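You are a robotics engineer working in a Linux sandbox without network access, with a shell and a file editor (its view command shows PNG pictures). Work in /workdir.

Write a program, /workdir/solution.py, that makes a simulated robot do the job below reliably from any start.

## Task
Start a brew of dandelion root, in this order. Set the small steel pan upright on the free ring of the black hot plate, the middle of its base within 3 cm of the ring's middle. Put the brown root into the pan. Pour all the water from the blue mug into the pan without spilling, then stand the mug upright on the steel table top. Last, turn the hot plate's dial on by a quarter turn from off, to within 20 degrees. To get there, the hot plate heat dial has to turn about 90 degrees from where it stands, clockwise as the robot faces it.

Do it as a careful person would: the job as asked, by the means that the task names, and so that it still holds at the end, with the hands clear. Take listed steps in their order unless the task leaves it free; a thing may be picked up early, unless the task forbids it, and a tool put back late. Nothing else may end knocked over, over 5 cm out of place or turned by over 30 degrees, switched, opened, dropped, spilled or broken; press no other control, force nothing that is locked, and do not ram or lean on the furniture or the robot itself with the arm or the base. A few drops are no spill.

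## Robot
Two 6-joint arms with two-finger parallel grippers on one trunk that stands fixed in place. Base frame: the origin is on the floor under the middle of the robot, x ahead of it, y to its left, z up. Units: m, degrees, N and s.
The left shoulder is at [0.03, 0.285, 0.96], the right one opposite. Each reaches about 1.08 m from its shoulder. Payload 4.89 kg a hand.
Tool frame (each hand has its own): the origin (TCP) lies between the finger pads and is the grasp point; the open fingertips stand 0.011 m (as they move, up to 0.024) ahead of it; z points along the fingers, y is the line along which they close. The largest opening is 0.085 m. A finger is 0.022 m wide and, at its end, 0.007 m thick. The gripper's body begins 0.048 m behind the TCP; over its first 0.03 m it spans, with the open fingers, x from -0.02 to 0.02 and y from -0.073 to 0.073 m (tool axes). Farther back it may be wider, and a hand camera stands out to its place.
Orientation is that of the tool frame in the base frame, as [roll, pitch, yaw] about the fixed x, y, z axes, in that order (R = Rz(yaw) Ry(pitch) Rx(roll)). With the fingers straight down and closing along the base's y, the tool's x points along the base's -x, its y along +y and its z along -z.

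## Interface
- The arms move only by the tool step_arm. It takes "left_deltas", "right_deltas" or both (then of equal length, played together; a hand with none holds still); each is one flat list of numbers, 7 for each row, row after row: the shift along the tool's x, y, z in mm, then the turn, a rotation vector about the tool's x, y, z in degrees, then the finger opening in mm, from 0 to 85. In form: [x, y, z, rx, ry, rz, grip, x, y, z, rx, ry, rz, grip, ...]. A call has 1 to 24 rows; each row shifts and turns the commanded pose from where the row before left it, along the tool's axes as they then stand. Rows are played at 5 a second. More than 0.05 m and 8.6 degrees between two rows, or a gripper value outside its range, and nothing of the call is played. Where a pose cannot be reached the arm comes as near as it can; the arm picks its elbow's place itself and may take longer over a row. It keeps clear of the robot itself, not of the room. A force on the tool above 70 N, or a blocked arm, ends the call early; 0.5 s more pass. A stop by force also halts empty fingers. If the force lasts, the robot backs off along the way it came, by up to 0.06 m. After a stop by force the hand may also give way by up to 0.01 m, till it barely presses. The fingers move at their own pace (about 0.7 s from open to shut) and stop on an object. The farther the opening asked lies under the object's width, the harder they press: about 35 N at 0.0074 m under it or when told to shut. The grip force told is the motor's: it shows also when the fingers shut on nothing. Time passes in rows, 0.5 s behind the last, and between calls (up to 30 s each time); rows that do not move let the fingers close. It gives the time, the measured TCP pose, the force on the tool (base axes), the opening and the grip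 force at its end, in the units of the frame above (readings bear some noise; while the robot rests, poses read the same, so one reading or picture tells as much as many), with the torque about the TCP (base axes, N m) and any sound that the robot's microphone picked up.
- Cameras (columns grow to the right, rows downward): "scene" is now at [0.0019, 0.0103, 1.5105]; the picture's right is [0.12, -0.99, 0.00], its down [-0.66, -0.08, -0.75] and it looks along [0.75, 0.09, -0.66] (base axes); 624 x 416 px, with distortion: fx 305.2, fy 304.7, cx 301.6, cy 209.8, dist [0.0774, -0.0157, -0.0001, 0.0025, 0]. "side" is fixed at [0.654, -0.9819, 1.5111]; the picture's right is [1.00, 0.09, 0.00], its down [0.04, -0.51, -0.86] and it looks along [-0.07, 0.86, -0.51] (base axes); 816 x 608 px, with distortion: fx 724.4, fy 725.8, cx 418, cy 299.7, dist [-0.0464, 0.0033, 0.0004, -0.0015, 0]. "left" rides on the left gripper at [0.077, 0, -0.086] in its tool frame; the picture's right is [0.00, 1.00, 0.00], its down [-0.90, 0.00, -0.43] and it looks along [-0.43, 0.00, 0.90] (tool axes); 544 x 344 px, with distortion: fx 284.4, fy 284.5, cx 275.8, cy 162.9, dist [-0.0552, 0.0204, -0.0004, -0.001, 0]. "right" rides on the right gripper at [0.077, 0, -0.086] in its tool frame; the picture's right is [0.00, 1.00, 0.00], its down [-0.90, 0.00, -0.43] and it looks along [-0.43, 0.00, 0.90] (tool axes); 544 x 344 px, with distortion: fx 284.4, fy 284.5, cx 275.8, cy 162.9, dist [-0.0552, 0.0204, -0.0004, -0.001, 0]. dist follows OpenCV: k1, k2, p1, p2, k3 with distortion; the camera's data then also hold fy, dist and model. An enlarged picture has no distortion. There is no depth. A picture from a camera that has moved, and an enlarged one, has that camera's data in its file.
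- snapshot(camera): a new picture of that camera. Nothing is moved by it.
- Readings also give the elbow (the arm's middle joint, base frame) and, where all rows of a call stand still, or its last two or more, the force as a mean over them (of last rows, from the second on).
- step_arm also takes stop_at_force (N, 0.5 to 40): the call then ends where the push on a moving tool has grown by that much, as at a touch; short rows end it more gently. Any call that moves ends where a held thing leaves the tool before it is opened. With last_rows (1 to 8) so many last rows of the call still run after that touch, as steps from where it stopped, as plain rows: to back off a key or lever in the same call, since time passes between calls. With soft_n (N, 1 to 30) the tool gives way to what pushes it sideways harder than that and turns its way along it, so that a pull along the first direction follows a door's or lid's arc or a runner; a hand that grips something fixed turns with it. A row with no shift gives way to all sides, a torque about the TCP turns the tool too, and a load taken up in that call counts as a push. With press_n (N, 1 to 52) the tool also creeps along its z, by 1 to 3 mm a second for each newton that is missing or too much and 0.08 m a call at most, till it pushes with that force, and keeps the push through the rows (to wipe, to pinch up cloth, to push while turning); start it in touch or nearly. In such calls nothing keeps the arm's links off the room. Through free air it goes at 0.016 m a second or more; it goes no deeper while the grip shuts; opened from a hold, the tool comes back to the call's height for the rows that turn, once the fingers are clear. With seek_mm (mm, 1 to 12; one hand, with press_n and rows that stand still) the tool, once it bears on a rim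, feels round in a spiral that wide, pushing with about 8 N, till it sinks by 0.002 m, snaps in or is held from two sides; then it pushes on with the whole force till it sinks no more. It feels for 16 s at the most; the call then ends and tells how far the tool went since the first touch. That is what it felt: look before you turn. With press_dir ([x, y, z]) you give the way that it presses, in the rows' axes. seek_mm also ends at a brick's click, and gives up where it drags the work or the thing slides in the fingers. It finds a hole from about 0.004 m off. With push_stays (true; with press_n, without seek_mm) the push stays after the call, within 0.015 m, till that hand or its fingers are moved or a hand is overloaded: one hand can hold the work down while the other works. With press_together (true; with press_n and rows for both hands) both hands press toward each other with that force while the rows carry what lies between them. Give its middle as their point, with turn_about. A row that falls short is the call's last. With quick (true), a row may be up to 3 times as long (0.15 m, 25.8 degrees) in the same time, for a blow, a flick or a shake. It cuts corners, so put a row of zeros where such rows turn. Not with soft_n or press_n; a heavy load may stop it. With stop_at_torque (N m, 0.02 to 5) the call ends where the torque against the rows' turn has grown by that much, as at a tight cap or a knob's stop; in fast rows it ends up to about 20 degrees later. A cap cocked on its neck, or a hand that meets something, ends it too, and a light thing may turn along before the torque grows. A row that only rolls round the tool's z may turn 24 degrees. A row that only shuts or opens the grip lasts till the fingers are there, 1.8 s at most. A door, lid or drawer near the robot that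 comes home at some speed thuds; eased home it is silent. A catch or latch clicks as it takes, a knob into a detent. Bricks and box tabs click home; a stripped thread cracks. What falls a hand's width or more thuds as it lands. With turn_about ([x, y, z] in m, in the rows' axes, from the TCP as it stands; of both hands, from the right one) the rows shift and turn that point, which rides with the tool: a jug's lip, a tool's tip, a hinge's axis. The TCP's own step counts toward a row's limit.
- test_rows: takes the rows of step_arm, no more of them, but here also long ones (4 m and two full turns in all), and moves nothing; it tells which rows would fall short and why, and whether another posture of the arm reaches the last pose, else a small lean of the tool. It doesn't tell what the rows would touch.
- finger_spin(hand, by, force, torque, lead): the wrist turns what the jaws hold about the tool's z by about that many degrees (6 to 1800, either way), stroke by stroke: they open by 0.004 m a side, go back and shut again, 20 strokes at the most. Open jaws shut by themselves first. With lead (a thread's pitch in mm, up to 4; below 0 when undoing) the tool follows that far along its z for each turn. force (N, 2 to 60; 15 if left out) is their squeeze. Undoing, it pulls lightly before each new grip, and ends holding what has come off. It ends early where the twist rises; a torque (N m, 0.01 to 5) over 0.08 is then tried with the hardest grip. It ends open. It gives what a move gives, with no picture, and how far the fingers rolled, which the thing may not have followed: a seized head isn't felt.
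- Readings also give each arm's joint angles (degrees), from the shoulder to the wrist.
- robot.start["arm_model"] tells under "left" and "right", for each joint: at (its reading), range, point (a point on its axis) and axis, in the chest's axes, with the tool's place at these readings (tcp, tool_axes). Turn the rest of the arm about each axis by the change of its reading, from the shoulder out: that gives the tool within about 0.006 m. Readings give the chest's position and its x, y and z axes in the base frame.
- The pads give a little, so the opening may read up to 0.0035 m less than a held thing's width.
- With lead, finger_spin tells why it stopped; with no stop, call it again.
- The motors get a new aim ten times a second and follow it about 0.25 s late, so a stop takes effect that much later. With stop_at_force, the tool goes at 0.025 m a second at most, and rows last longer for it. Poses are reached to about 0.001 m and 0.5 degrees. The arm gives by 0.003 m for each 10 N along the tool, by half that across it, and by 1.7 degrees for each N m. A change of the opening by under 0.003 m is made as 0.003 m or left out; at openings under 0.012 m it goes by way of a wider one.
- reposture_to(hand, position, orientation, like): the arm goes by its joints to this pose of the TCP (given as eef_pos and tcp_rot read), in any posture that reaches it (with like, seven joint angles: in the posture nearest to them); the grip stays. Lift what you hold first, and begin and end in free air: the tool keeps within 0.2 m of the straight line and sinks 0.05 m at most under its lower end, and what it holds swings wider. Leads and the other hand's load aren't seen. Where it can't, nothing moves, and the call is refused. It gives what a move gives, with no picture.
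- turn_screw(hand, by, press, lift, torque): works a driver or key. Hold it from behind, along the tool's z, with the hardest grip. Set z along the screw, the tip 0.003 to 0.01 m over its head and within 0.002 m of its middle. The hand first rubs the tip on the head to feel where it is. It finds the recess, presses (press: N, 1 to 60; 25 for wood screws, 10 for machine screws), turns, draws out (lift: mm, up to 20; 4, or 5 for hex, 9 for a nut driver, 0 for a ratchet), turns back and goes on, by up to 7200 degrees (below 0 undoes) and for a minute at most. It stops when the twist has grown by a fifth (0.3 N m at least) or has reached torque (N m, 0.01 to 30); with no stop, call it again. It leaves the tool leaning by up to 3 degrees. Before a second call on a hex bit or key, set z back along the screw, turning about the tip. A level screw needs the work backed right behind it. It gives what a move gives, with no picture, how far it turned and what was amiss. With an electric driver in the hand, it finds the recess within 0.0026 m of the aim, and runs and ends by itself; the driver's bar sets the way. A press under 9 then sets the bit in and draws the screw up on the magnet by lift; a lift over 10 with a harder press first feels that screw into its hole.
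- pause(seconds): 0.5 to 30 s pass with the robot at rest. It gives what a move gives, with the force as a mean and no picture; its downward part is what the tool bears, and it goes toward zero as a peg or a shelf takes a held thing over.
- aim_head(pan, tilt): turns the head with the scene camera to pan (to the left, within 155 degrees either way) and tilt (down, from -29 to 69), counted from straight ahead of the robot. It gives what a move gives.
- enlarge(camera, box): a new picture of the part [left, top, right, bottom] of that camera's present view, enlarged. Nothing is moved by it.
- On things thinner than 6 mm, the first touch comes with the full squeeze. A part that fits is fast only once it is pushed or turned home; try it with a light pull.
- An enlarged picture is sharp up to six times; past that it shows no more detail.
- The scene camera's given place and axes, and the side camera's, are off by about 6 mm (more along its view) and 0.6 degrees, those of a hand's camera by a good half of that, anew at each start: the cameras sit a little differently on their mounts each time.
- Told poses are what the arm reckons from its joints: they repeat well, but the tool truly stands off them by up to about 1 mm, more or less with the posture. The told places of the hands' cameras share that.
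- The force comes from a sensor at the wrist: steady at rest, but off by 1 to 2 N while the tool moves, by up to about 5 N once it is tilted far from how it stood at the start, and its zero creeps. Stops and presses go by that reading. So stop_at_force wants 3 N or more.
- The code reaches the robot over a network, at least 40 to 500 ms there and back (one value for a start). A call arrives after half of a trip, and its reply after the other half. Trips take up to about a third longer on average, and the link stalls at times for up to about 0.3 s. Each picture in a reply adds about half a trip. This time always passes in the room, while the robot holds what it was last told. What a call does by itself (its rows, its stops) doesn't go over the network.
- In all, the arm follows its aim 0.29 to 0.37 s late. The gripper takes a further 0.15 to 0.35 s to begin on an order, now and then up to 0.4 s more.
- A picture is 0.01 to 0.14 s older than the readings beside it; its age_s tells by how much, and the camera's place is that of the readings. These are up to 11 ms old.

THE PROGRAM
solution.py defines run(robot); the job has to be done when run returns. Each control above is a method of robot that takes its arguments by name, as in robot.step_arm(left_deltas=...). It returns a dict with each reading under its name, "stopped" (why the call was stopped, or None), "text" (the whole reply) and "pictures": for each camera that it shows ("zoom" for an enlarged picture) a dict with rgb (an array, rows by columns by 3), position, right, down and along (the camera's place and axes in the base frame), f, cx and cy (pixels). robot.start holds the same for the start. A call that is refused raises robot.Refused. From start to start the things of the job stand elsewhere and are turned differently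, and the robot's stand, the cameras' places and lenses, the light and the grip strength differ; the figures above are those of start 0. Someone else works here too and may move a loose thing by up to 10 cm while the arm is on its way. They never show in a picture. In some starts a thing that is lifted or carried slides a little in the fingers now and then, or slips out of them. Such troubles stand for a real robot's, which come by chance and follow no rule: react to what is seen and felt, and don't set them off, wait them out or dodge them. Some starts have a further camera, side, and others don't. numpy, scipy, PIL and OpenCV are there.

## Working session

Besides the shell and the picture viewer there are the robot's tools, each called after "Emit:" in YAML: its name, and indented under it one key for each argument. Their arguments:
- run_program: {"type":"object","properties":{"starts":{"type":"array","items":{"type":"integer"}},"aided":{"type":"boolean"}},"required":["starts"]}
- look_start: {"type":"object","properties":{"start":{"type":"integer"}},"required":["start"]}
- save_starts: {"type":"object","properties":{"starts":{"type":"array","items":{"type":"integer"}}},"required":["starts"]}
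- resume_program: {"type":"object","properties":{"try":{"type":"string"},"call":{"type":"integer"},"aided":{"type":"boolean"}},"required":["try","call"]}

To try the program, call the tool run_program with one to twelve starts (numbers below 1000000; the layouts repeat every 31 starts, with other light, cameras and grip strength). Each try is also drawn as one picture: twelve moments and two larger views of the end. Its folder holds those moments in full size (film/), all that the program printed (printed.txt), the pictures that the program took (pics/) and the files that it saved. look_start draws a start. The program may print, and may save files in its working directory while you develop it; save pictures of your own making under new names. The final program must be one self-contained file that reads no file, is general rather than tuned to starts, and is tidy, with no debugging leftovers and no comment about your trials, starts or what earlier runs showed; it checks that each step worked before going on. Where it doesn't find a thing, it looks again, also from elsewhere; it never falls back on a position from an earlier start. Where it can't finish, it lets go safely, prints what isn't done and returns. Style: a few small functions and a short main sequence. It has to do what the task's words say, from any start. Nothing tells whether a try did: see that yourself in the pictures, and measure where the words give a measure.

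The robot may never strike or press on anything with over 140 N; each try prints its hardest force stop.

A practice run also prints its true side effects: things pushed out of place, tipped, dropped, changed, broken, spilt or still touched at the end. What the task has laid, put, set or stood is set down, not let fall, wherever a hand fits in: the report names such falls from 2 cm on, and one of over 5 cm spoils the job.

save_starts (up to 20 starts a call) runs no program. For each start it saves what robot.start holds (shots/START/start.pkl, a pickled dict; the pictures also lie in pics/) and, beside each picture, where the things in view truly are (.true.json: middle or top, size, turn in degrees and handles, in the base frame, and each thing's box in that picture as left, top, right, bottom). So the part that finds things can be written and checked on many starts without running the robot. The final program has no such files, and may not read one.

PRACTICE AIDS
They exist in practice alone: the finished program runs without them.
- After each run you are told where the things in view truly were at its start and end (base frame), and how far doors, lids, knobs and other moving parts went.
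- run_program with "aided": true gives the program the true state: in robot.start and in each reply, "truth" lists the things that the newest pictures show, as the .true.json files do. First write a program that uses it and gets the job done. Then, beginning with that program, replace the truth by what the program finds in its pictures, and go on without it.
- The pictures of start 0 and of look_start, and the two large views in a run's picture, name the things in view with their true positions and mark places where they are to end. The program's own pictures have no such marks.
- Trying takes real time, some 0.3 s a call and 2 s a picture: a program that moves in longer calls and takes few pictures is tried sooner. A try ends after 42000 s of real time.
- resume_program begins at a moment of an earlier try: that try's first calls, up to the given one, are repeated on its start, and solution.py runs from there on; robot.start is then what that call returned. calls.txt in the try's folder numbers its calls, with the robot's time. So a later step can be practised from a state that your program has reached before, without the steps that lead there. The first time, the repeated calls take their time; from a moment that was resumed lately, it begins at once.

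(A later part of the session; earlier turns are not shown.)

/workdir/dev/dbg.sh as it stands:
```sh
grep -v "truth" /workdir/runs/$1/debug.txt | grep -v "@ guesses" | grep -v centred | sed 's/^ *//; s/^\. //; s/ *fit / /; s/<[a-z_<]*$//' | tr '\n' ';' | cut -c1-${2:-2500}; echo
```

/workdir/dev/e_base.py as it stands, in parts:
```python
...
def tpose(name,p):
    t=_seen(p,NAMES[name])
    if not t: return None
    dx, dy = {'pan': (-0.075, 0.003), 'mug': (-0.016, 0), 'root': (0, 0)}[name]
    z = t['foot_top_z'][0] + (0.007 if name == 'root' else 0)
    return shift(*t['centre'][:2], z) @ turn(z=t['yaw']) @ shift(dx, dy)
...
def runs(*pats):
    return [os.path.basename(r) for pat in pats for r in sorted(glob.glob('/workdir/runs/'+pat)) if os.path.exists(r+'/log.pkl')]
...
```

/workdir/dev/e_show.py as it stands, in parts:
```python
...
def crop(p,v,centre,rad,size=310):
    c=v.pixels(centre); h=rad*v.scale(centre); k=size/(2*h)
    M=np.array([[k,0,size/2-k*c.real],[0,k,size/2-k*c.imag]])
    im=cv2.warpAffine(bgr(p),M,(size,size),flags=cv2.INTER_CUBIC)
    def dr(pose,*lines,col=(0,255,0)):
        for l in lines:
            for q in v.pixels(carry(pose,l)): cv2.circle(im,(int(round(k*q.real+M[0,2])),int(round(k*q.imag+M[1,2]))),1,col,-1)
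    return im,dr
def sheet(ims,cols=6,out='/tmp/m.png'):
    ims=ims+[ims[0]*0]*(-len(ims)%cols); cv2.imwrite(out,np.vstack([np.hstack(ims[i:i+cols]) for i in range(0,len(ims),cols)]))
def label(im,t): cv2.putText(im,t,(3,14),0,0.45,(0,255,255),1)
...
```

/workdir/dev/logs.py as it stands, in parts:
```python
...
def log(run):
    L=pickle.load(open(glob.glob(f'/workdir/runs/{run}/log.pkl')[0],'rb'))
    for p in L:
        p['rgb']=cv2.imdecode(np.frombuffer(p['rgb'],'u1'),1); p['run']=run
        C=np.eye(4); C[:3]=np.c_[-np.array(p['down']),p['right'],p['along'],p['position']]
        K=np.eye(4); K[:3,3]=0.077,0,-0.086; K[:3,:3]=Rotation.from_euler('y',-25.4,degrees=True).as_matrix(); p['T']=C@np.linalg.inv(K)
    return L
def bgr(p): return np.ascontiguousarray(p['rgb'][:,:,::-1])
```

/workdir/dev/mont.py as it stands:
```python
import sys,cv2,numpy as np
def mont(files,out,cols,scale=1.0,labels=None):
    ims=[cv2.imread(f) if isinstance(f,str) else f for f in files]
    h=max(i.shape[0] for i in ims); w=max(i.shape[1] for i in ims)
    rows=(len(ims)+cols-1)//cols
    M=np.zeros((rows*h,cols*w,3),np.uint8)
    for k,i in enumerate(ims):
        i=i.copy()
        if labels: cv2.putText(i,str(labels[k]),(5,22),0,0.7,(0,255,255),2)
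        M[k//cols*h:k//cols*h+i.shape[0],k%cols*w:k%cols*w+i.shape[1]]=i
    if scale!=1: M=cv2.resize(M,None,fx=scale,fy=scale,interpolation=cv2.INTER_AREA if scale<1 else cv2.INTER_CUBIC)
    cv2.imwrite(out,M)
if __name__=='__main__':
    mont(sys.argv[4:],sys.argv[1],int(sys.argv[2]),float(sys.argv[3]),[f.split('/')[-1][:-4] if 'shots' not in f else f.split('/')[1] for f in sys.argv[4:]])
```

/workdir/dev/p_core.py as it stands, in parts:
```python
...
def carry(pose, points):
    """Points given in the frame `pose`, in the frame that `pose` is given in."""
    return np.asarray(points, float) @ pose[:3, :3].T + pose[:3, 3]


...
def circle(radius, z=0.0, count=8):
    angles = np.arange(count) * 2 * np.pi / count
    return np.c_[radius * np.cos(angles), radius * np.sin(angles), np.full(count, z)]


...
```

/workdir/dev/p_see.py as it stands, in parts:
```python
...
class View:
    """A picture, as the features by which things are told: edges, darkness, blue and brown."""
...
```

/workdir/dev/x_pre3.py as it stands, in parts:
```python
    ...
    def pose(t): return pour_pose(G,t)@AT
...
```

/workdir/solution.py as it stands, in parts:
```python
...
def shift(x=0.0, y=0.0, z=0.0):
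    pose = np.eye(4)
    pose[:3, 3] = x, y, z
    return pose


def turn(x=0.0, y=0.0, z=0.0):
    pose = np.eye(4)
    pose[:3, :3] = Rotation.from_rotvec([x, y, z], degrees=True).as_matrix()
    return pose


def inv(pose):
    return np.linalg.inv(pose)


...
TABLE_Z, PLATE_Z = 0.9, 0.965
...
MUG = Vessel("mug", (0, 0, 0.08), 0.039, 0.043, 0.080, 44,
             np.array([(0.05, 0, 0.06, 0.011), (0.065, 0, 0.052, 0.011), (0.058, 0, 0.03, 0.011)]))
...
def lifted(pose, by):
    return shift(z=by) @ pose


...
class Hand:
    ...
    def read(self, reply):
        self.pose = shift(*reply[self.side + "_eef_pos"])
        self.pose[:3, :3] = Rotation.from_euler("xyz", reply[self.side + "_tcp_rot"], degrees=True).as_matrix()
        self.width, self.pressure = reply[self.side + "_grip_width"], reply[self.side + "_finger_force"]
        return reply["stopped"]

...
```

```bash
cd /workdir; for r in 062_start75 062_start69; do echo == $r; sh dev/dbg.sh $r 4000; done; grep truth runs/062_start75/debug.txt; echo; grep -h -E "glance|mug tilt|\. pour" runs/062_*/debug.txt | sed 's/@.*//' | tr '\n' ';'
```

```text
== 062_start75
 1.11 @ find_plate; 1.18 @ find_plate;pan 1.08 1.35 0.0158 @ locate;= pan -0.037 0.330 0.900 -180 err -6 -2 0; 0.61 @ confirm;stood at [0.0006 0.0002 0.0484] 0.0052 @ stand;pan 1.03 0.51 0.0376 @ locate;= pan 0.036 0.013 0.965 -124 err -8 2 1;the pan stands off the ring. I'll try again.;pan 1.01 0.36 0.08 @ locate;= pan 0.034 0.014 0.965 -124 err -8 0 1; 0.3 @ confirm;the pan seems to have been moved. I'll try again.;pan 0.96 0.4 0.09 @ locate;= pan 0.007 0.060 0.965 -126 err -4 3 -0; 0.7 @ confirm;stood at [0.0001 0.0008 0.0001] 0.0059 @ stand;pan 1.11 0.55 0.05 @ locate;= pan 0.005 0.007 0.965 -114 err -5 5 0;pan 0.95 0.55 0.08 @ locate;= pan 0.006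 0.006 0.965 -114 err -5 6 0; 0.81 @ root_is_in_pan; 0.0 @ find_root_in_pan; 1.04 @ locate;= root -0.248 0.052 0.907 80 err 5 -0 -1; 0.95 @ confirm;root touch -0.0017 tilt 0.0 @ take_root;root grip 0.0104 18.8 @ take_root; 0.68 @ confirm;laid [-0.0002  0.0003 -0.0019] 0.0104 19.2 @ add_root; 0.61 @ root_is_in_pan; 1.0 @ find_root_in_pan;pan 1.0 0.49 0.0082 @ locate;= pan -0.001 0.000 0.965 -116 err 4 2 -2;mug 1.26 1.37 0.39 @ locate;= mug -0.219 0.492 0.900 120 err -1 3 1;pour plan 0.72 @ take_mug; 0.66 @ confirm;pan 0.89 0.46 0.15 @ glance;glance (np.float64(0.0205657284589725), np.float64(1.999999999999765)) @ glance; 1.32 @ find_held_mug;mug tilt 5.69 slid 0.010 6 0.0104 @ check_mug;pour 0.42 (np.float64(0.023631763965839256), np.float64(16.568503123296917)) @ pour_water; 1.48 @ find_held_mug;mug tilt 116.24 slid 0.005 1 0.0101 @ check_mug; 1.38 @ find_held_mug;mug tilt 6.52 slid 0.005 7 0.0095 @ check_mug;stood at [0.0004 0.0001 0.0106] 0.0095 @ stand;mug 1.31 0.63 0.42 @ locate;= mug -0.161 0.291 0.900 146 err 1 -5 -2; 0.99 @ find_dial;dial [ 0.     -0.0029  0.0037] -1.76 @ read_dial;113 play<move<twist_dial<turn_dial ['heard: click']; 0.99 @ find_dial;dial [ 0.    -0.003  0.004] 89.62 @ read_dial;The brew is started.;calls 118 clock 260.6;

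== 062_start69
 1.25 @ find_plate; 1.3 @ find_plate;pan 0.73 1.14 -0.0017 @ locate;= pan 0.098 0.226 0.900 -178 err -2 2 2; 0.81 @ confirm;stood at [0.0001 0.0003 0.0007] 0.0073 @ stand;pan 1.24 0.65 0.0213 @ locate;= pan -0.005 0.002 0.965 -122 err 2 -4 1;pan 1.14 0.62 0.0179 @ locate;= pan -0.005 0.002 0.965 -122 err 1 -4 1; 1.1 @ root_is_in_pan; 0.0 @ find_root_in_pan; 1.26 @ locate;= root -0.208 0.224 0.907 -161 err 4 1 1; 1.1 @ confirm;root touch -0.0017 tilt 0.0 @ take_root;root grip 0.0109 22.1 @ take_root; 0.65 @ confirm;laid [ 0.0004 -0.0001 -0.0038] 0.0109 22.0 @ add_root; 0.97 @ root_is_in_pan; 0.69 @ find_root_in_pan;pan 1.22 0.52 0.0305 @ locate;= pan 0.000 0.001 0.965 -122 err -1 2 1;mug 1.32 0.68 0.33 @ locate;= mug -0.194 0.501 0.900 62 err 3 -4 -3;pour plan 0.65 @ take_mug; 0.92 @ confirm;pan 1.12 0.51 0.14 @ glance;glance (np.float64(0.012242057653816118), np.float64(3.9999999999998583)) @ glance; 1.41 @ find_held_mug;mug tilt 2.75 slid 0.010 3 0.0106 @ check_mug;the mug has slid too far in the fingers. I'll try again.;pan 1.21 0.68 0.0163 @ locate;= pan -0.005 0.002 0.965 -122 err 1 -3 1;mug 1.33 0.89 0.39 @ locate;= mug -0.197 0.503 0.900 76 err 0 4 -3;pour plan 0.65 @ take_mug; 0.84 @ confirm;pan 1.11 0.57 0.13 @ glance;glance (np.float64(0.010792039307645843), np.float64(1.999999999999765)) @ glance; 1.46 @ find_held_mug;mug tilt 3.53 slid 0.009 4 0.0109 @ check_mug;pour 0.61 (np.float64(0.0056836779619585925), np.float64(11.502741255743576)) @ pour_water; 1.55 @ find_held_mug;mug tilt 114.79 slid 0.002 0 0.0109 @ check_mug; 1.54 @ find_held_mug;mug tilt 0.79 slid 0.003 1 0.0106 @ check_mug;stood at [0.0003 0.     0.0049] 0.0106 @ stand;mug 1.24 1.33 0.42 @ locate;= mug -0.173 0.277 0.900 -32 err 5 -3 -0; 1.06 @ find_dial;dial [-0.      0.0025  0.0044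] -1.38 @ read_dial;110 play<move<twist_dial<turn_dial ['heard: click']; 1.11 @ find_dial;dial [0.     0.0025 0.0052] 90.87 @ read_dial;The brew is started.;calls 115 clock 253.7;

      truth milk pan (0.705, 0.085, 0.952, 177, 2) at play<squeeze<pinch<move_vessel<set_pan
      truth milk pan (0.704, 0.081, 0.978, 177, 1) at play<move<pinch<move_vessel<set_pan
      truth milk pan (0.788, -0.305, 1.043, -124, 24) at play<move<go<carry<stand<move_vessel<set_pan
      truth milk pan (0.789, -0.306, 1.045, -123, 24) at play<move<go<carry<stand<move_vessel<set_pan
      truth milk pan (0.79, -0.305, 1.013, -123, 23) at play<feel<stand<move_vessel<set_pan
      truth milk pan (0.803, -0.301, 1.014, -125, 0) at play<squeeze<stand<move_vessel<set_pan
      truth milk pan (0.774, -0.249, 1.014, -126, 0) at play<move<go<pinch<move_vessel<set_pan
      truth milk pan (0.782, -0.252, 1.014, -122, 0) at play<squeeze<pinch<move_vessel<set_pan
      truth milk pan (0.783, -0.251, 1.048, -122, 2) at play<move<pinch<move_vessel<set_pan
      truth milk pan (0.783, -0.312, 1.101, -117, 3) at play<move<go<carry<stand<move_vessel<set_pan
      truth milk pan (0.784, -0.312, 1.021, -116, 3) at play<feel<stand<move_vessel<set_pan
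      truth milk pan (0.784, -0.312, 1.014, -114, 0) at play<squeeze<stand<move_vessel<set_pan
      truth dandelion root (0.571, -0.2, 0.938, 80, 0) at play<move<take_root<add_root
      truth dandelion root (0.82, -0.248, 1.101, 96, 34) at play<move<go<add_root
      truth dandelion root (0.82, -0.248, 1.046, 96, 34) at play<move<add_root
      truth dandelion root (0.819, -0.248, 1.012, 96, 30) at play<feel<add_root
      truth dandelion root (0.812, -0.251, 1.004, 100, 90) at play<squeeze<add_root
      truth enamel mug (0.597, 0.257, 0.941, 118, 3) at play<squeeze<pinch<take_mug<pour_water
      truth enamel mug (0.602, 0.257, 0.964, 117, 4) at play<move<pinch<take_mug<pour_water
      truth enamel mug (0.695, -0.045, 1.12, 145, 5) at play<move<go<carry<take_mug<pour_water
      truth enamel mug (0.829, -0.289, 1.122, 176, 5) at play<move<go<carry<take_mug<pour_water
      truth enamel mug (0.833, -0.285, 1.116, -168, 1) at play<move<go<carry<pour_water
      truth enamel mug (0.846, -0.303, 1.095, -166, 31) at play<move<pour_water
      truth enamel mug (0.836, -0.286, 1.099, -134, 113) at play<move<pour_water
      truth enamel mug (0.842, -0.3, 1.1, -167, 25) at play<move<pour_water
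      truth enamel mug (0.832, -0.284, 1.121, -170, 8) at play<move<pour_water
      truth enamel mug (0.644, 0.047, 1.05, 150, 7) at play<move<go<carry<stand<stand_mug
      truth enamel mug (0.643, 0.046, 1.015, 151, 7) at play<move<go<carry<stand<stand_mug
      truth enamel mug (0.644, 0.047, 0.96, 150, 1) at play<move<stand<stand_mug
      truth enamel mug (0.644, 0.047, 0.941, 150, 1) at play<feel<stand<stand_mug

  . pour plan 0.63 ;  . pan 1.16 0.55 0.11 ;  . glance (np.float64(0.002773155235889257), np.float64(1.999999999999765)) ;  . mug tilt 0.74 slid 0.007 1 0.0103 ;  . pour 0.85 (np.float64(0.011189005657961697), np.float64(5.0328241647636744)) ;  . mug tilt 113.01 slid 0.004 2 0.0103 ;  . mug tilt 0.13 slid 0.002 0 0.0099 ;  . pour plan 0.71 ;  . pan 1.06 0.64 0.15 ;  . glance (np.float64(0.008230606444754533), np.float64(1.999999999999765)) ;  . mug tilt 2.86 slid 0.020 3 0.0097 ;  . pour 0.31 (np.float64(0.026861723477855613), np.float64(3.127170685331206)) ;  . mug tilt 110.31 slid 0.008 5 0.0097 ;  . mug tilt 8.03 slid 0.013 8 0.0097 ;  . pour plan 0.72 ;  . pan 0.9 0.44 0.15 ;  . glance (np.float64(0.02266019916616446), np.float64(4.000000000000224)) ;  . mug tilt 1.57 slid 0.004 2 0.0108 ;  . pour 0.78 (np.float64(0.001759704349161368), np.float64(5.880029528277536)) ;  . mug tilt 114.67 slid 0.003 0 0.0108 ;  . mug tilt 3.03 slid 0.003 3 0.01 ;  . pour plan 0.65 ;  . pan 1.12 0.51 0.14 ;  . glance (np.float64(0.012242057653816118), np.float64(3.9999999999998583)) ;  . mug tilt 2.75 slid 0.010 3 0.0106 ;  . pour plan 0.65 ;  . pan 1.11 0.57 0.13 ;  . glance (np.float64(0.010792039307645843), np.float64(1.999999999999765)) ;  . mug tilt 3.53 slid 0.009 4 0.0109 ;  . pour 0.61 (np.float64(0.0056836779619585925), np.float64(11.502741255743576)) ;  . mug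 tilt 114.79 slid 0.002 0 0.0109 ;  . mug tilt 0.79 slid 0.003 1 0.0106 ;  . pour plan 0.47 ;  . pan 1.2 0.52 0.19 ;  . glance (np.float64(0.006592917566892653), np.float64(0.0)) ;  . mug tilt 2.29 slid 0.004 2 0.0104 ;  . pour 0.78 (np.float64(0.002135406269462626), np.float64(5.1091787293000115)) ;  . mug tilt 114.23 slid 0.002 1 0.0104 ;  . mug tilt 0.87 slid 0.002 1 0.0104 ;  . pour plan 0.65 ;  . pan 0.71 0.25 0.05 ;  . glance None ;  . mug tilt 1.72 slid 0.006 2 0.0104 ;  . pour 0.4 (np.float64(0.006077203459528629), np.float64(1.7912081189378017)) ;  . mug tilt 114.02 slid 0.004 1 0.0104 ;  . mug tilt 0.91 slid 0.004 1 0.0104 ;  . pour plan 0.63 ;  . pan 0.98 0.41 0.17 ;  . glance (np.float64(0.015916781434790556), np.float64(2.0000000000004943)) ;  . mug tilt 0.17 slid 0.008 0 0.0105 ;  . pour 0.87 (np.float64(0.016541755399325817), np.float64(1.3278487203443405)) ;  . mug tilt 112.81 slid 0.006 3 0.0105 ;  . mug tilt 3.35 slid 0.006 3 0.0105 ;  . pour plan 0.72 ;  . pan 1.08 0.51 0.06 ;  . glance (np.float64(0.00523910079678185), np.float64(0.0)) ;  . mug tilt 1.92 slid 0.004 2 0.0103 ;  . pour 0.79 (np.float64(0.0035494463954331475), np.float64(3.3181756687936996)) ;  . mug tilt 114.43 slid 0.002 0 0.0103 ;  . mug tilt 0.54 slid 0.002 1 0.0103 ;  . pour plan 0.65 ;  . pan 1.12 0.44 0.11 ;  . glance (np.float64(0.006493700340072527), np.float64(2.0000000000001297)) ;  . mug tilt 2.59 slid 0.006 2 0.0104 ;  . pour 0.86 (np.float64(0.016949666556156172), np.float64(4.484437382029215)) ;  . mug tilt 114.02 slid 0.003 1 0.0104 ;  . mug tilt 0.64 slid 0.004 1 0.0104 ;  . pour plan 0.72 ;  . pan 0.89 0.46 0.15 ;  . glance (np.float64(0.0205657284589725), np.float64(1.999999999999765)) ;  . mug tilt 5.69 slid 0.010 6 0.0104 ;  . pour 0.42 (np.float64(0.023631763965839256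), np.float64(16.568503123296917)) ;  . mug tilt 116.24 slid 0.005 1 0.0101 ;  . mug tilt 6.52 slid 0.005 7 0.0095 ;  . pour plan 0.77 ;  . glance None ;  . mug tilt 7.02 slid 0.006 7 0.0104 ;  . pour 0.77 (np.float64(0.005360597681492497), np.float64(7.451614356663823)) ;  . mug tilt 108.39 slid 0.007 8 0.0104 ;  . mug tilt 2.3 slid 0.004 2 0.0104 ;  . pour plan 0.65 ;  . pan 1.18 0.41 0.16 ;  . glance (np.float64(0.004449330220556572), np.float64(4.000000000000042)) ;  . mug tilt 4.18 slid 0.010 4 0.01 ;  . pour 0.35 (np.float64(0.010722786387550783), np.float64(4.520401091515496)) ;  . mug tilt 115.38 slid 0.003 2 0.01 ;  . mug tilt 3.59 slid 0.007 4 0.0096 ;
```

```bash
cd /workdir && ls runs/062_start75 runs/062_start75/film; sed -n 85,104p runs/062_start75/calls.txt | cut -c1-200; cat dev/e_show.py | head -30; cat dev/logs.py | head -30
```

```text
runs/062_start75:
calls.txt
debug.txt
film
film.png
log.pkl
pics
printed.txt
solution.py

runs/062_start75/film:
00_0s.png
01_24s.png
02_35s.png
03_56s.png
04_76s.png
05_98s.png
06_118s.png
07_142s.png
08_168s.png
09_205s.png
10_231s.png
11_261s.png
85 178.8 s snapshot
86 182.5 s step_arm
87 186.6 s step_arm
88 192.5 s step_arm
89 195.9 s pause
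90 196.2 s snapshot
91 202.6 s step_arm
92 205.2 s step_arm
93 211.0 s step_arm
94 212.5 s step_arm
95 212.8 s snapshot
96 215.1 s step_arm
97 217.5 s step_arm
98 219.3 s step_arm
99 221.1 s step_arm
100 223.4 s step_arm
101 223.7 s snapshot
102 227.0 s step_arm
103 227.4 s enlarge
104 230.6 s step_arm
from e_base import *
from e_base import _seen
def crop(p,v,centre,rad,size=310):
    c=v.pixels(centre); h=rad*v.scale(centre); k=size/(2*h)
    M=np.array([[k,0,size/2-k*c.real],[0,k,size/2-k*c.imag]])
    im=cv2.warpAffine(bgr(p),M,(size,size),flags=cv2.INTER_CUBIC)
    def dr(pose,*lines,col=(0,255,0)):
        for l in lines:
            for q in v.pixels(carry(pose,l)): cv2.circle(im,(int(round(k*q.real+M[0,2])),int(round(k*q.imag+M[1,2]))),1,col,-1)
    return im,dr
def sheet(ims,cols=6,out='/tmp/m.png'):
    ims=ims+[ims[0]*0]*(-len(ims)%cols); cv2.imwrite(out,np.vstack([np.hstack(ims[i:i+cols]) for i in range(0,len(ims),cols)]))
def label(im,t): cv2.putText(im,t,(3,14),0,0.45,(0,255,255),1)
if __name__=='__main__':
  R=pickle.load(open('/tmp/R.pkl','rb')); ims=[]
  for n,ves,rad in (('pan',PAN,0.16),('mug',MUG,0.085)):
    G=[r for r in R if r[3]==n and r[4] and r[8]<0.012]
    G=sorted(G,key=lambda r:r[6])
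    for r in G[:3]+[G[10],G[25],G[-5]]:
        p=log(r[0])[r[1]]; v=View(p); t=tpose(n,p); P=t@r[10]
        im,dr=crop(p,v,carry(t,(0.07*(n=='pan'),0,0.06)),rad); H=(PAN_HANDLE if n=='pan' else MUG_HANDLE)[0]
        dr(P,RIM_EDGES[n][0],H); dr(t,H,col=(0,0,255)); label(im,'%s %d %.2f %.2f %.2f'%(r[0][4:],r[1],*r[5:8])); ims.append(im)
  sheet(ims)
import sys,pickle,glob; sys.path.insert(0,'/workdir/dev')
import numpy as np,cv2
from scipy.spatial.transform import Rotation
from mont import mont
def log(run):
    L=pickle.load(open(glob.glob(f'/workdir/runs/{run}/log.pkl')[0],'rb'))
    for p in L:
        p['rgb']=cv2.imdecode(np.frombuffer(p['rgb'],'u1'),1); p['run']=run
        C=np.eye(4); C[:3]=np.c_[-np.array(p['down']),p['right'],p['along'],p['position']]
        K=np.eye(4); K[:3,3]=0.077,0,-0.086; K[:3,:3]=Rotation.from_euler('y',-25.4,degrees=True).as_matrix(); p['T']=C@np.linalg.inv(K)
    return L
def bgr(p): return np.ascontiguousarray(p['rgb'][:,:,::-1])
```

View /workdir/runs/062_start75/film.png

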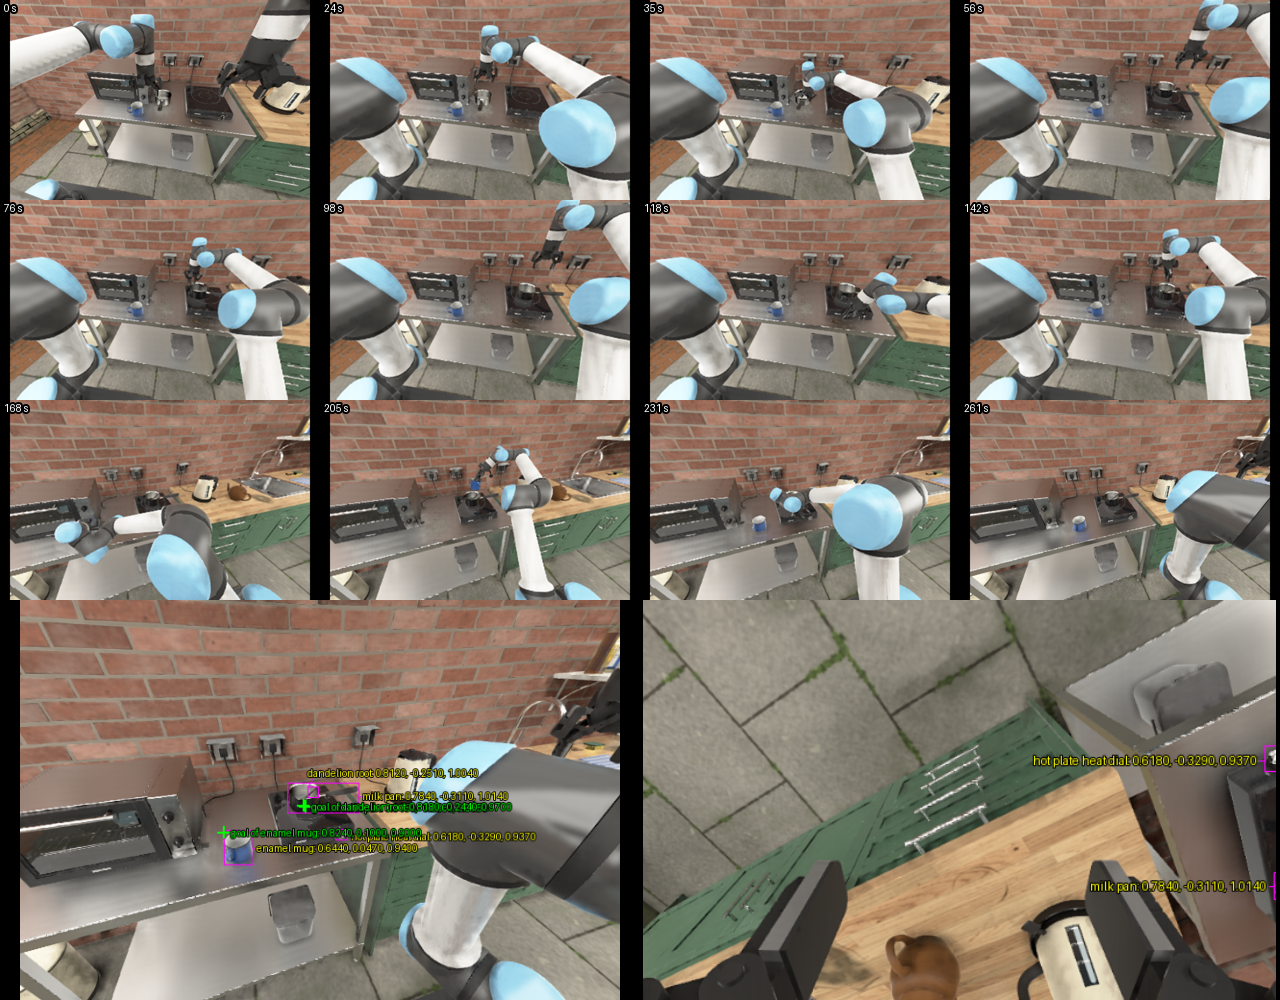

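```bash
cd /workdir && ls runs/062_start75/pics | grep png | tr '\n' ' '; cat > /tmp/s.py <<'E'
import sys; sys.path.insert(0,'/workdir/dev')
from logs import *
L=log('062_start75')
ims=[]
for p in L:
    if p['call']>=66:
        im=cv2.resize(bgr(p),(544,344)); cv2.putText(im,'%d %s'%(p['call'],p['where'][:40]),(3,14),0,0.5,(0,255,255),1); ims.append(im)
print(len(ims))
ims=ims[:9]; ims+= [ims[0]*0]*(-len(ims)%3)
cv2.imwrite('/tmp/m.png',np.vstack([np.hstack(ims[i:i+3]) for i in range(0,len(ims),3)]))
E
python /tmp/s.py
```

```text
000_left.png 000_right.png 000_scene.png 000_side.png 005_zoom.png 009_right.png 011_right.png 014_right.png 016_right.png 031_right.png 036_right.png 039_right.png 044_right.png 046_right.png 060_right.png 062_right.png 064_right.png 067_right.png 069_right.png 072_right.png 082_right.png 089_right.png 091_right.png 094_right.png 096_right.png 104_zoom.png 108_right.png 114_right.png 120_right.png 127_right.png 129_zoom.png 145_zoom.png 11
```

View /tmp/m.png

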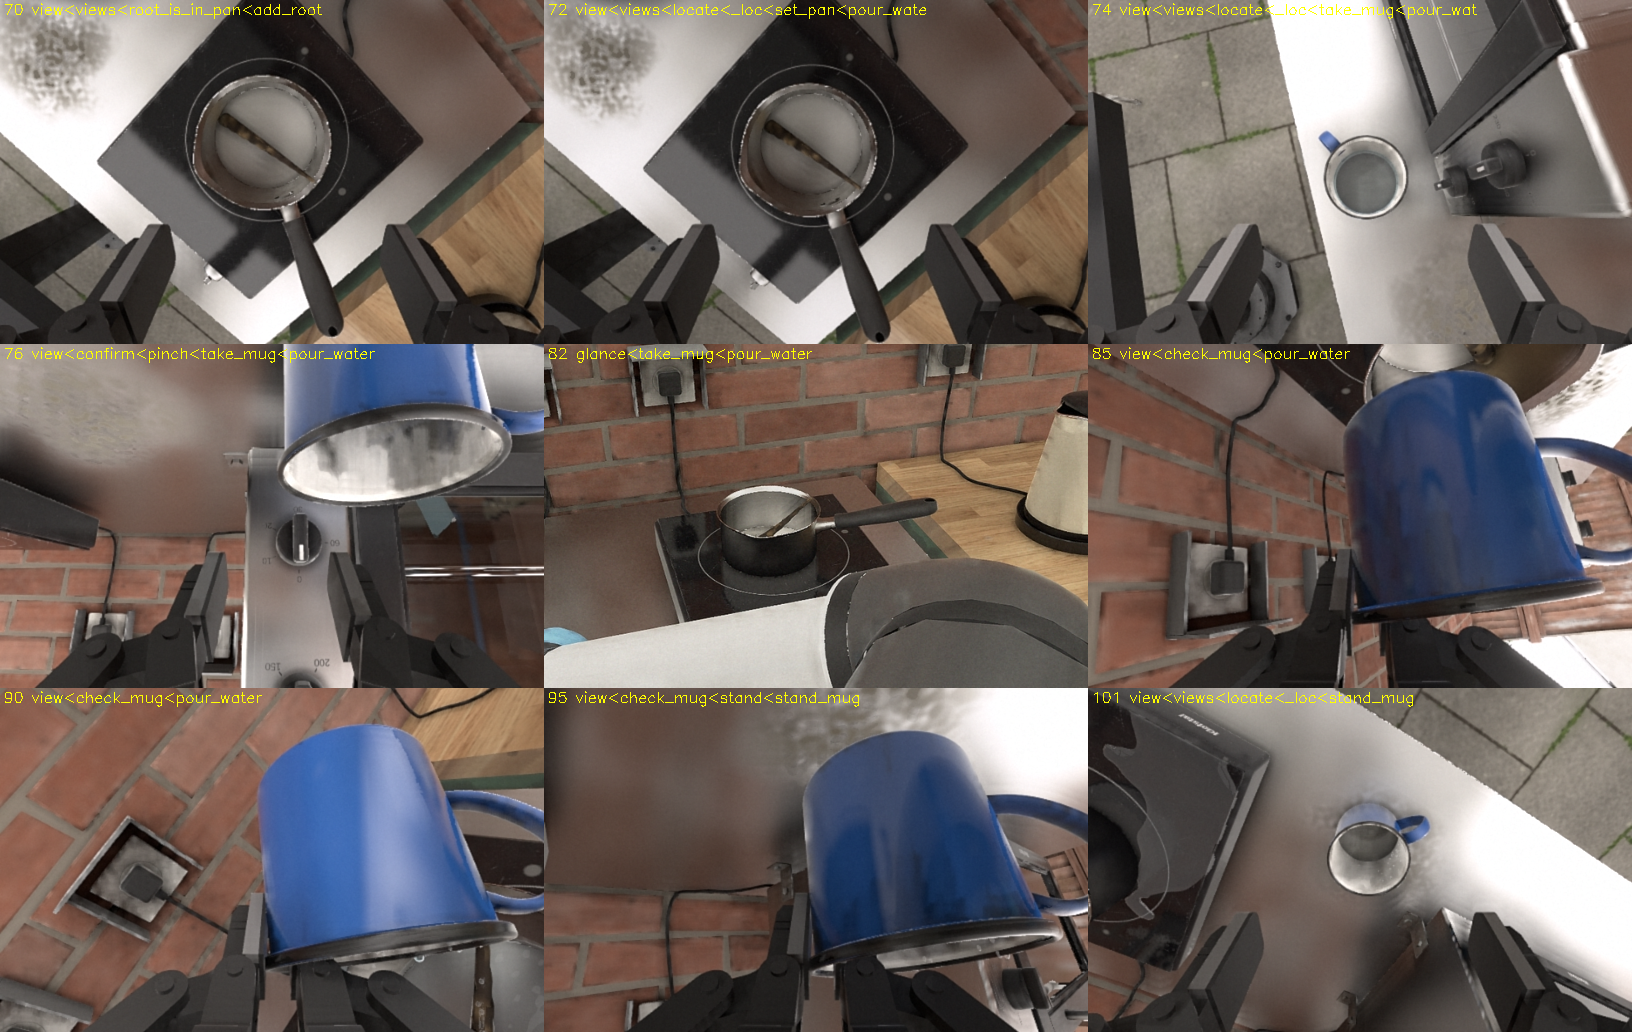

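```bash
cd /workdir && ls -t dev/x_*.py | head; f=$(ls -t dev/x_*.py | head -1); cat $f; cat dev/e_lip.py; cat dev/e_base.py; sed -n 80,92p runs/062_start75/calls.txt; head -3 runs/062_start75/calls.txt
```

```text
dev/x_pre3.py
dev/x_q.py
dev/x_pre2.py
dev/x_pre.py
dev/x_look.py
dev/x_spill2.py
dev/x_carry4.py
dev/x_carry3.py
dev/x_carry2.py
dev/x_carry.py
def run(robot):
    hand=Hand(robot,'right'); hand.grip=0
    AT[:3,:3]=Rotation.from_matrix(AT[:3,:3]).as_matrix(); F[:3,:3]=Rotation.from_matrix(F[:3,:3]).as_matrix()
    G=shift(0.69,-0.13,0.95)@turn(z=heading(F))
    def pose(t): return pour_pose(G,t)@AT
    hand.play([pose(t) for t in [54,55]]+[pose(UPTO)]*6)
    hand.play([pose(t) for t in range(50,0,-6)]); robot.pause(seconds=2)
    print(hand.play(between([hand.pose,lifted(pour_pose(G,0),0.04)@AT,lifted(pour_pose(F,0),0.03)@AT,pour_pose(F,0)@AT,pour_pose(F,20)@AT],0.02,4)))
    r=robot.pause(seconds=2); t=next(t for t in r['truth'] if t['name']=='dandelion root'); R=inv(F)@shift(*t['centre'])@turn(z=t['yaw']); print(R[:3,3].round(3),heading(R),t['tilt'])
UPTO=56
from e_show import *
from e_base import _seen
for r in runs(*sys.argv[1:]):
  L=log(r)
  for p in L:
    if 'check_mug<tip' in p['where']:
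        t=_seen(p,'enamel mug'); pan=tpose('pan',p); rt=None
        for q in L:
            if q['call']<p['call'] and _seen(q,'dandelion root'): rt=_seen(q,'dandelion root')
        v=View(p,p['width']); best=None
        for wall in (1,-1):
          for lean in (43,-48):
            spot=shift(0.00008*lean,wall*MUG.wall,0.068)@turn(x=-wall*HANG)@aim(0,lean)@shift(z=-0.005); E=p['T']@inv(spot)
            if np.linalg.norm(carry(E,(0,0,.04))-t['centre'])<(best[0] if best else 9): best=np.linalg.norm(carry(E,(0,0,.04))-t['centre']),E
        P=find_held_mug(v,best[1],p['T'])
        if P is None: print(r,'none'); continue
        rim=carry(P,circle(0.043,0.08,360)); lip=rim[rim[:,2].argmin()]; d=P[:3,2]*(1,1,0); d/=np.linalg.norm(d); F=shift(*pan[:3,3])@turn(z=np.degrees(np.arctan2(d[1],d[0])))
        R=inv(F)@shift(*rt['centre'])@turn(z=rt['yaw'])
        print(r,'lip',(carry(inv(F),lip)*1000).round(),'tilt',round(np.degrees(np.arccos(P[2,2]))),t['tilt'],'root',(R[:3,3]*1000).round(),round(heading(R)),rt['tilt'],'off root',[round(1000*carry(inv(R)@F,carry(inv(F),lip)+(k,0,0))[1]) for k in (0,.028)], 'tcp',(carry(inv(F),p['T'][:3,3])*1000).round())
import sys,time,os,glob; sys.path.insert(0,'/workdir/dev')
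exec(''.join(open('/workdir/dev/%s.py'%p).read() for p in('p_core','p_plan','p_see')))
from logs import log,bgr
import pickle
def NOTE(*a): pass
def heading(p): return bearing(p[:3,0])
def _seen(picture, name): return next((t for t in picture['truth'] if t['name'] == name), None)
NAMES = {'pan': 'milk pan', 'mug': 'enamel mug', 'root': 'dandelion root'}
def tpose(name,p):
    t=_seen(p,NAMES[name])
    if not t: return None
    dx, dy = {'pan': (-0.075, 0.003), 'mug': (-0.016, 0), 'root': (0, 0)}[name]
    z = t['foot_top_z'][0] + (0.007 if name == 'root' else 0)
    return shift(*t['centre'][:2], z) @ turn(z=t['yaw']) @ shift(dx, dy)
def tplate(L):
    for p in L:
      for t in p['truth']:
        if t['name'] == 'hot plate heat dial':
            return shift(*t['centre'][:2]) @ turn(z=round(np.degrees(np.arctan2(-t['axis'][1], -t['axis'][0])))) @ shift(0.196, 0.08)
def runs(*pats):
    return [os.path.basename(r) for pat in pats for r in sorted(glob.glob('/workdir/runs/'+pat)) if os.path.exists(r+'/log.pkl')]
def err(a,b):
    d=inv(b)@a; return '(%4.1f %4.1f %4.1f)'%(d[0,3]*1000,d[1,3]*1000,heading(d))
def draw(im,view,pose,*lines,col=(0,255,0),k=1):
    for l in lines:
        for q in view.pixels(carry(pose,l)): cv2.circle(im,(int((q.real+.5)*k),int((q.imag+.5)*k)),1,col,-1)
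80 166.2 s step_arm
81 167.8 s aim_head
82 168.2 s enlarge
83 174.3 s step_arm
84 178.4 s step_arm
85 178.8 s snapshot
86 182.5 s step_arm
87 186.6 s step_arm
88 192.5 s step_arm
89 195.9 s pause
90 196.2 s snapshot
91 202.6 s step_arm
92 205.2 s step_arm
1 4.1 s step_arm
2 7.8 s step_arm
3 9.1 s aim_head
```

View /workdir/runs/062_start75/film/11_261s.png

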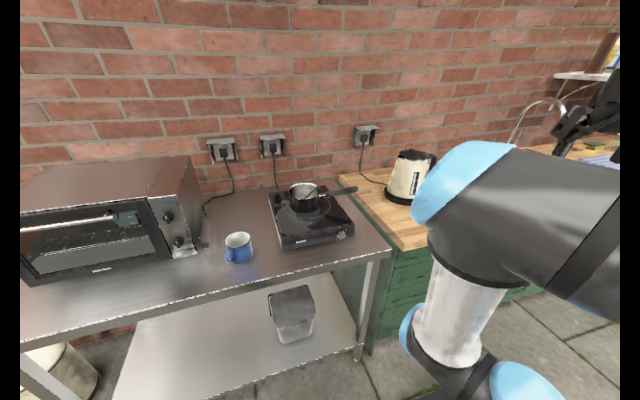

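```bash
cd /workdir && cat > dev/x_mk.py <<'E'
# usage: python dev/x_mk.py RUN 'python body'  -> solution.py that pours from the moment before the tipping
import sys; sys.path.insert(0,'/workdir/dev')
from logs import log
import numpy as np
L=log(sys.argv[1]); P=[p for p in L if 'check_mug<pour_water' in p['where']]
last=P[-1]
src=''.join(open('/workdir/dev/%s.py'%p).read() for p in('p_core','p_plan','p_see','p_job'))
src+='''
def NOTE(*a): pass
from scipy.optimize import least_squares
T1=np.array(%r)
OLD0=lifted(shift(-0.009,0,0.07+0.1)@shift(-MUG.rim,0,-MUG.height),0.03); OLD1=shift(-0.009,0,0.09)@turn(y=115)@shift(-MUG.rim,0,-MUG.height)
def setup(robot):
    hand=Hand(robot,'left' if robot.start['left_grip_width']<0.03 else 'right'); hand.grip=0
    def frame(p): return shift(p[0],p[1],PLATE_Z)@turn(z=p[2])
    def res(p): return ((frame(p)@OLD1@inv(OLD0)@inv(frame(p))@hand.pose-T1)[:3]*(0.1,0.1,0.1,1)).ravel()
    s=min((least_squares(res,[*hand.pose[:2,3],a]) for a in (0,120,240)),key=lambda s:s.cost)
    F=frame(s.x); H=inv(F@OLD0)@hand.pose
    return hand,F,H
def run(robot):
    hand,F,H=setup(robot)
'''%last['T'].tolist()
src+=''.join('    '+l+'\n' for l in sys.argv[2].split('\n'))
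open('/workdir/solution.py','w').write(src)
print('resume at call',last['call']-4)
E
python dev/x_mk.py 062_start75 'print(F[:3,3].round(3),bearing(F[:3,0]), H[:3,3].round(3))
path=list(F@POUR@H)
hand.move(*path[1:-STROKE], step=0.015, twist=3)
hand.move(*path[-STROKE:]); robot.pause(seconds=2.5)'
```

```text
resume at call 86
```

Emit:
resume_program:
  try: "062_start75"
  call: 86

```text
start 75: the program ran to its end; ended at 195 s after 3 calls; force stops 0; side effects: mug tipped; mug is still touched; picture: runs/063_start75/film.png
truly, at the start (base frame, m): milk pan middle [0.702, 0.083, 0.949], turned 180.0 degrees; hot plate top [0.815, -0.25, 0.965], turned -90.0 degrees; dandelion root middle [0.57, -0.2, 0.908], turned 80.0 degrees; enamel mug middle [0.596, 0.261, 0.94], turned 119.0 degrees; cooking table top top [0.824, 0.1, 0.9], turned -90.0 degrees; hot plate heat dial middle [0.619, -0.33, 0.937], turned to 210.0 degrees (shut 210.0, open 0.0); mini oven temperature dial middle [0.683, 0.219, 1.092], turned to -0.0 degrees (shut 0.0, open 270.0); mini oven timer dial middle [0.683, 0.219, 0.994], turned to -0.0 degrees (shut 0.0, open 270.0); mini oven door middle [0.697, 0.439, 1.043], turned to -0.0 degrees (shut 0.0, open 88.0)
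truly, at the end (base frame, m): milk pan middle [0.784, -0.311, 1.014], turned -114.0 degrees; hot plate top [0.815, -0.25, 0.965], turned -90.0 degrees; dandelion root middle [0.812, -0.251, 1.004], turned 100.0 degrees; pan top [0.818, -0.245, 0.97], turned -114.0 degrees; enamel mug middle [0.836, -0.286, 1.099], turned -134.0 degrees; cooking table top top [0.824, 0.1, 0.9], turned -90.0 degrees; hot plate heat dial middle [0.619, -0.33, 0.937], turned to 210.0 degrees (shut 210.0, open 0.0); hot plate middle [0.795, -0.25, 0.932], turned -90.0 degrees; hot plate plug middle [1.138, -0.17, 1.12], turned -90.0 degrees; hot plate cord middle [1.081, -0.186, 0.952]; mini oven plug middle [1.138, 0.06, 1.12], turned -90.0 degrees
truly, parts that move: hot plate heat dial turns from 210 (shut) to 0 (open) degrees: 210 at the start, 210 to 210 on the way, 210 at the end; mini oven temperature dial turns from 0 (shut) to 270 (open) degrees: -0 at the start, -0 to -0 on the way, -0 at the end; mini oven timer dial turns from 0 (shut) to 270 (open) degrees: -0 at the start, -0 to -0 on the way, -0 at the end; mini oven door turns from 0 (shut) to 88 (open) degrees: -0 at the start, -0 to -0 on the way, -0 at the end; kettle lid turns from 0 (shut) to 82 (open) degrees: -0 at the start, -0 to -0 on the way, -0 at the end
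[ 0.753 -0.293  0.965] 124.37004742002256 [-0.021 -0.109  0.065]
```

```bash
cd /workdir && cp solution.py /tmp/x75.py && echo 'def run(robot):
    robot.pause(seconds=1)' > solution.py; cat runs/063_start75/calls.txt | tail -5
```

```text
85 178.8 s snapshot
86 182.5 s step_arm
87 186.2 s step_arm
88 192.0 s step_arm
89 195.3 s pause
```

Emit:
resume_program:
  try: "062_start75"
  call: 89

```text
start 75: the program ran to its end; ended at 198 s after 1 calls; force stops 0; side effects: mug tipped; spilled 28 ml or g; mug is still touched; something was spilt; picture: runs/064_start75/film.png
truly, at the start (base frame, m): milk pan middle [0.702, 0.083, 0.949], turned 180.0 degrees; hot plate top [0.815, -0.25, 0.965], turned -90.0 degrees; dandelion root middle [0.57, -0.2, 0.908], turned 80.0 degrees; enamel mug middle [0.596, 0.261, 0.94], turned 119.0 degrees; cooking table top top [0.824, 0.1, 0.9], turned -90.0 degrees; hot plate heat dial middle [0.619, -0.33, 0.937], turned to 210.0 degrees (shut 210.0, open 0.0); mini oven temperature dial middle [0.683, 0.219, 1.092], turned to -0.0 degrees (shut 0.0, open 270.0); mini oven timer dial middle [0.683, 0.219, 0.994], turned to -0.0 degrees (shut 0.0, open 270.0); mini oven door middle [0.697, 0.439, 1.043], turned to -0.0 degrees (shut 0.0, open 88.0)
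truly, at the end (base frame, m): milk pan middle [0.784, -0.311, 1.014], turned -114.0 degrees; dandelion root middle [0.812, -0.251, 1.004], turned 100.0 degrees; enamel mug middle [0.835, -0.288, 1.102], turned -136.0 degrees; cooking table top top [0.824, 0.1, 0.9], turned -90.0 degrees; hot plate heat dial middle [0.619, -0.33, 0.937], turned to 210.0 degrees (shut 210.0, open 0.0); hot plate middle [0.795, -0.25, 0.932], turned -90.0 degrees; hot plate plug middle [1.138, -0.17, 1.12], turned -90.0 degrees; hot plate cord middle [1.081, -0.186, 0.952]; mini oven plug middle [1.138, 0.06, 1.12], turned -90.0 degrees
truly, parts that move: hot plate heat dial turns from 210 (shut) to 0 (open) degrees: 210 at the start, 210 to 210 on the way, 210 at the end; mini oven temperature dial turns from 0 (shut) to 270 (open) degrees: -0 at the start, -0 to -0 on the way, -0 at the end; mini oven timer dial turns from 0 (shut) to 270 (open) degrees: -0 at the start, -0 to -0 on the way, -0 at the end; mini oven door turns from 0 (shut) to 88 (open) degrees: -0 at the start, -0 to -0 on the way, -0 at the end
```

```bash
cd /workdir && ls runs/064_start75/film runs/063_start75/film; tail -6 runs/064_start75/calls.txt; cat > /tmp/s.py <<'E'
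import sys; sys.path.insert(0,'/workdir/dev')
from e_show import *
ims=[]
for r in runs('062_*'):
    L=log(r)
    p=[p for p in L if 'locate<_loc<take_mug' in p['where'] and 'guesses' not in p['where']][0]
    v=View(p); t=tpose('mug',p); im,dr=crop(p,v,carry(t,(0,0,0.06)),0.06,250); label(im,r); 
    for z in (0.03,0.05): dr(t,circle(0.037,z,24),col=(0,255,0) if z<0.04 else (0,0,255))
    ims.append(im)
sheet(ims)
E
python /tmp/s.py
```

```text
runs/063_start75/film:
00_0s.png
01_17s.png
02_35s.png
03_49s.png
04_64s.png
05_76s.png
06_98s.png
07_118s.png
08_132s.png
09_151s.png
10_178s.png
11_195s.png

runs/064_start75/film:
00_179s.png
01_179s.png
02_179s.png
03_193s.png
04_193s.png
05_193s.png
06_193s.png
07_193s.png
08_193s.png
09_198s.png
10_198s.png
11_198s.png
85 178.8 s snapshot
86 182.5 s step_arm
87 186.6 s step_arm
88 192.5 s step_arm
89 195.9 s pause
90 197.7 s pause
```

View /tmp/m.png

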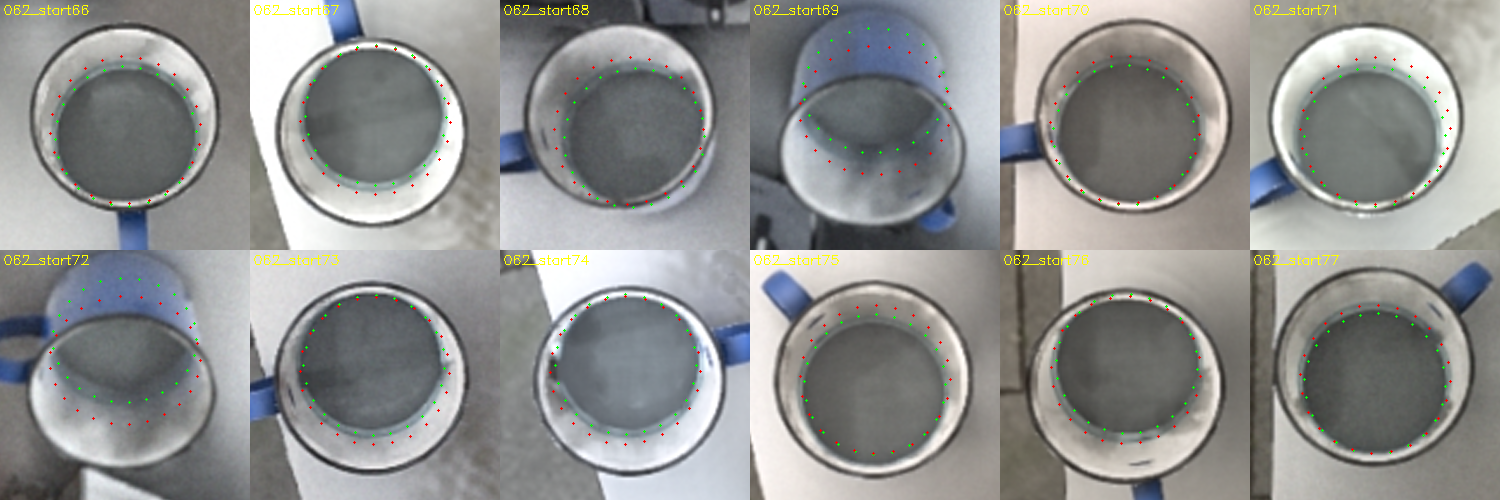

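```bash
cd /workdir && python - <<'E'
import cv2,numpy as np
ims=[cv2.imread('runs/064_start75/film/'+n) for n in ('00_179s.png','03_193s.png','11_198s.png')]+[cv2.imread('runs/063_start75/film/11_195s.png')]
ims=[cv2.resize(i[130:270,230:410],None,fx=4,fy=4,interpolation=cv2.INTER_CUBIC) for i in ims]
cv2.imwrite('/tmp/m.png',np.vstack([np.hstack(ims[:2]),np.hstack(ims[2:])]))
E
```

```text
(no output)
```

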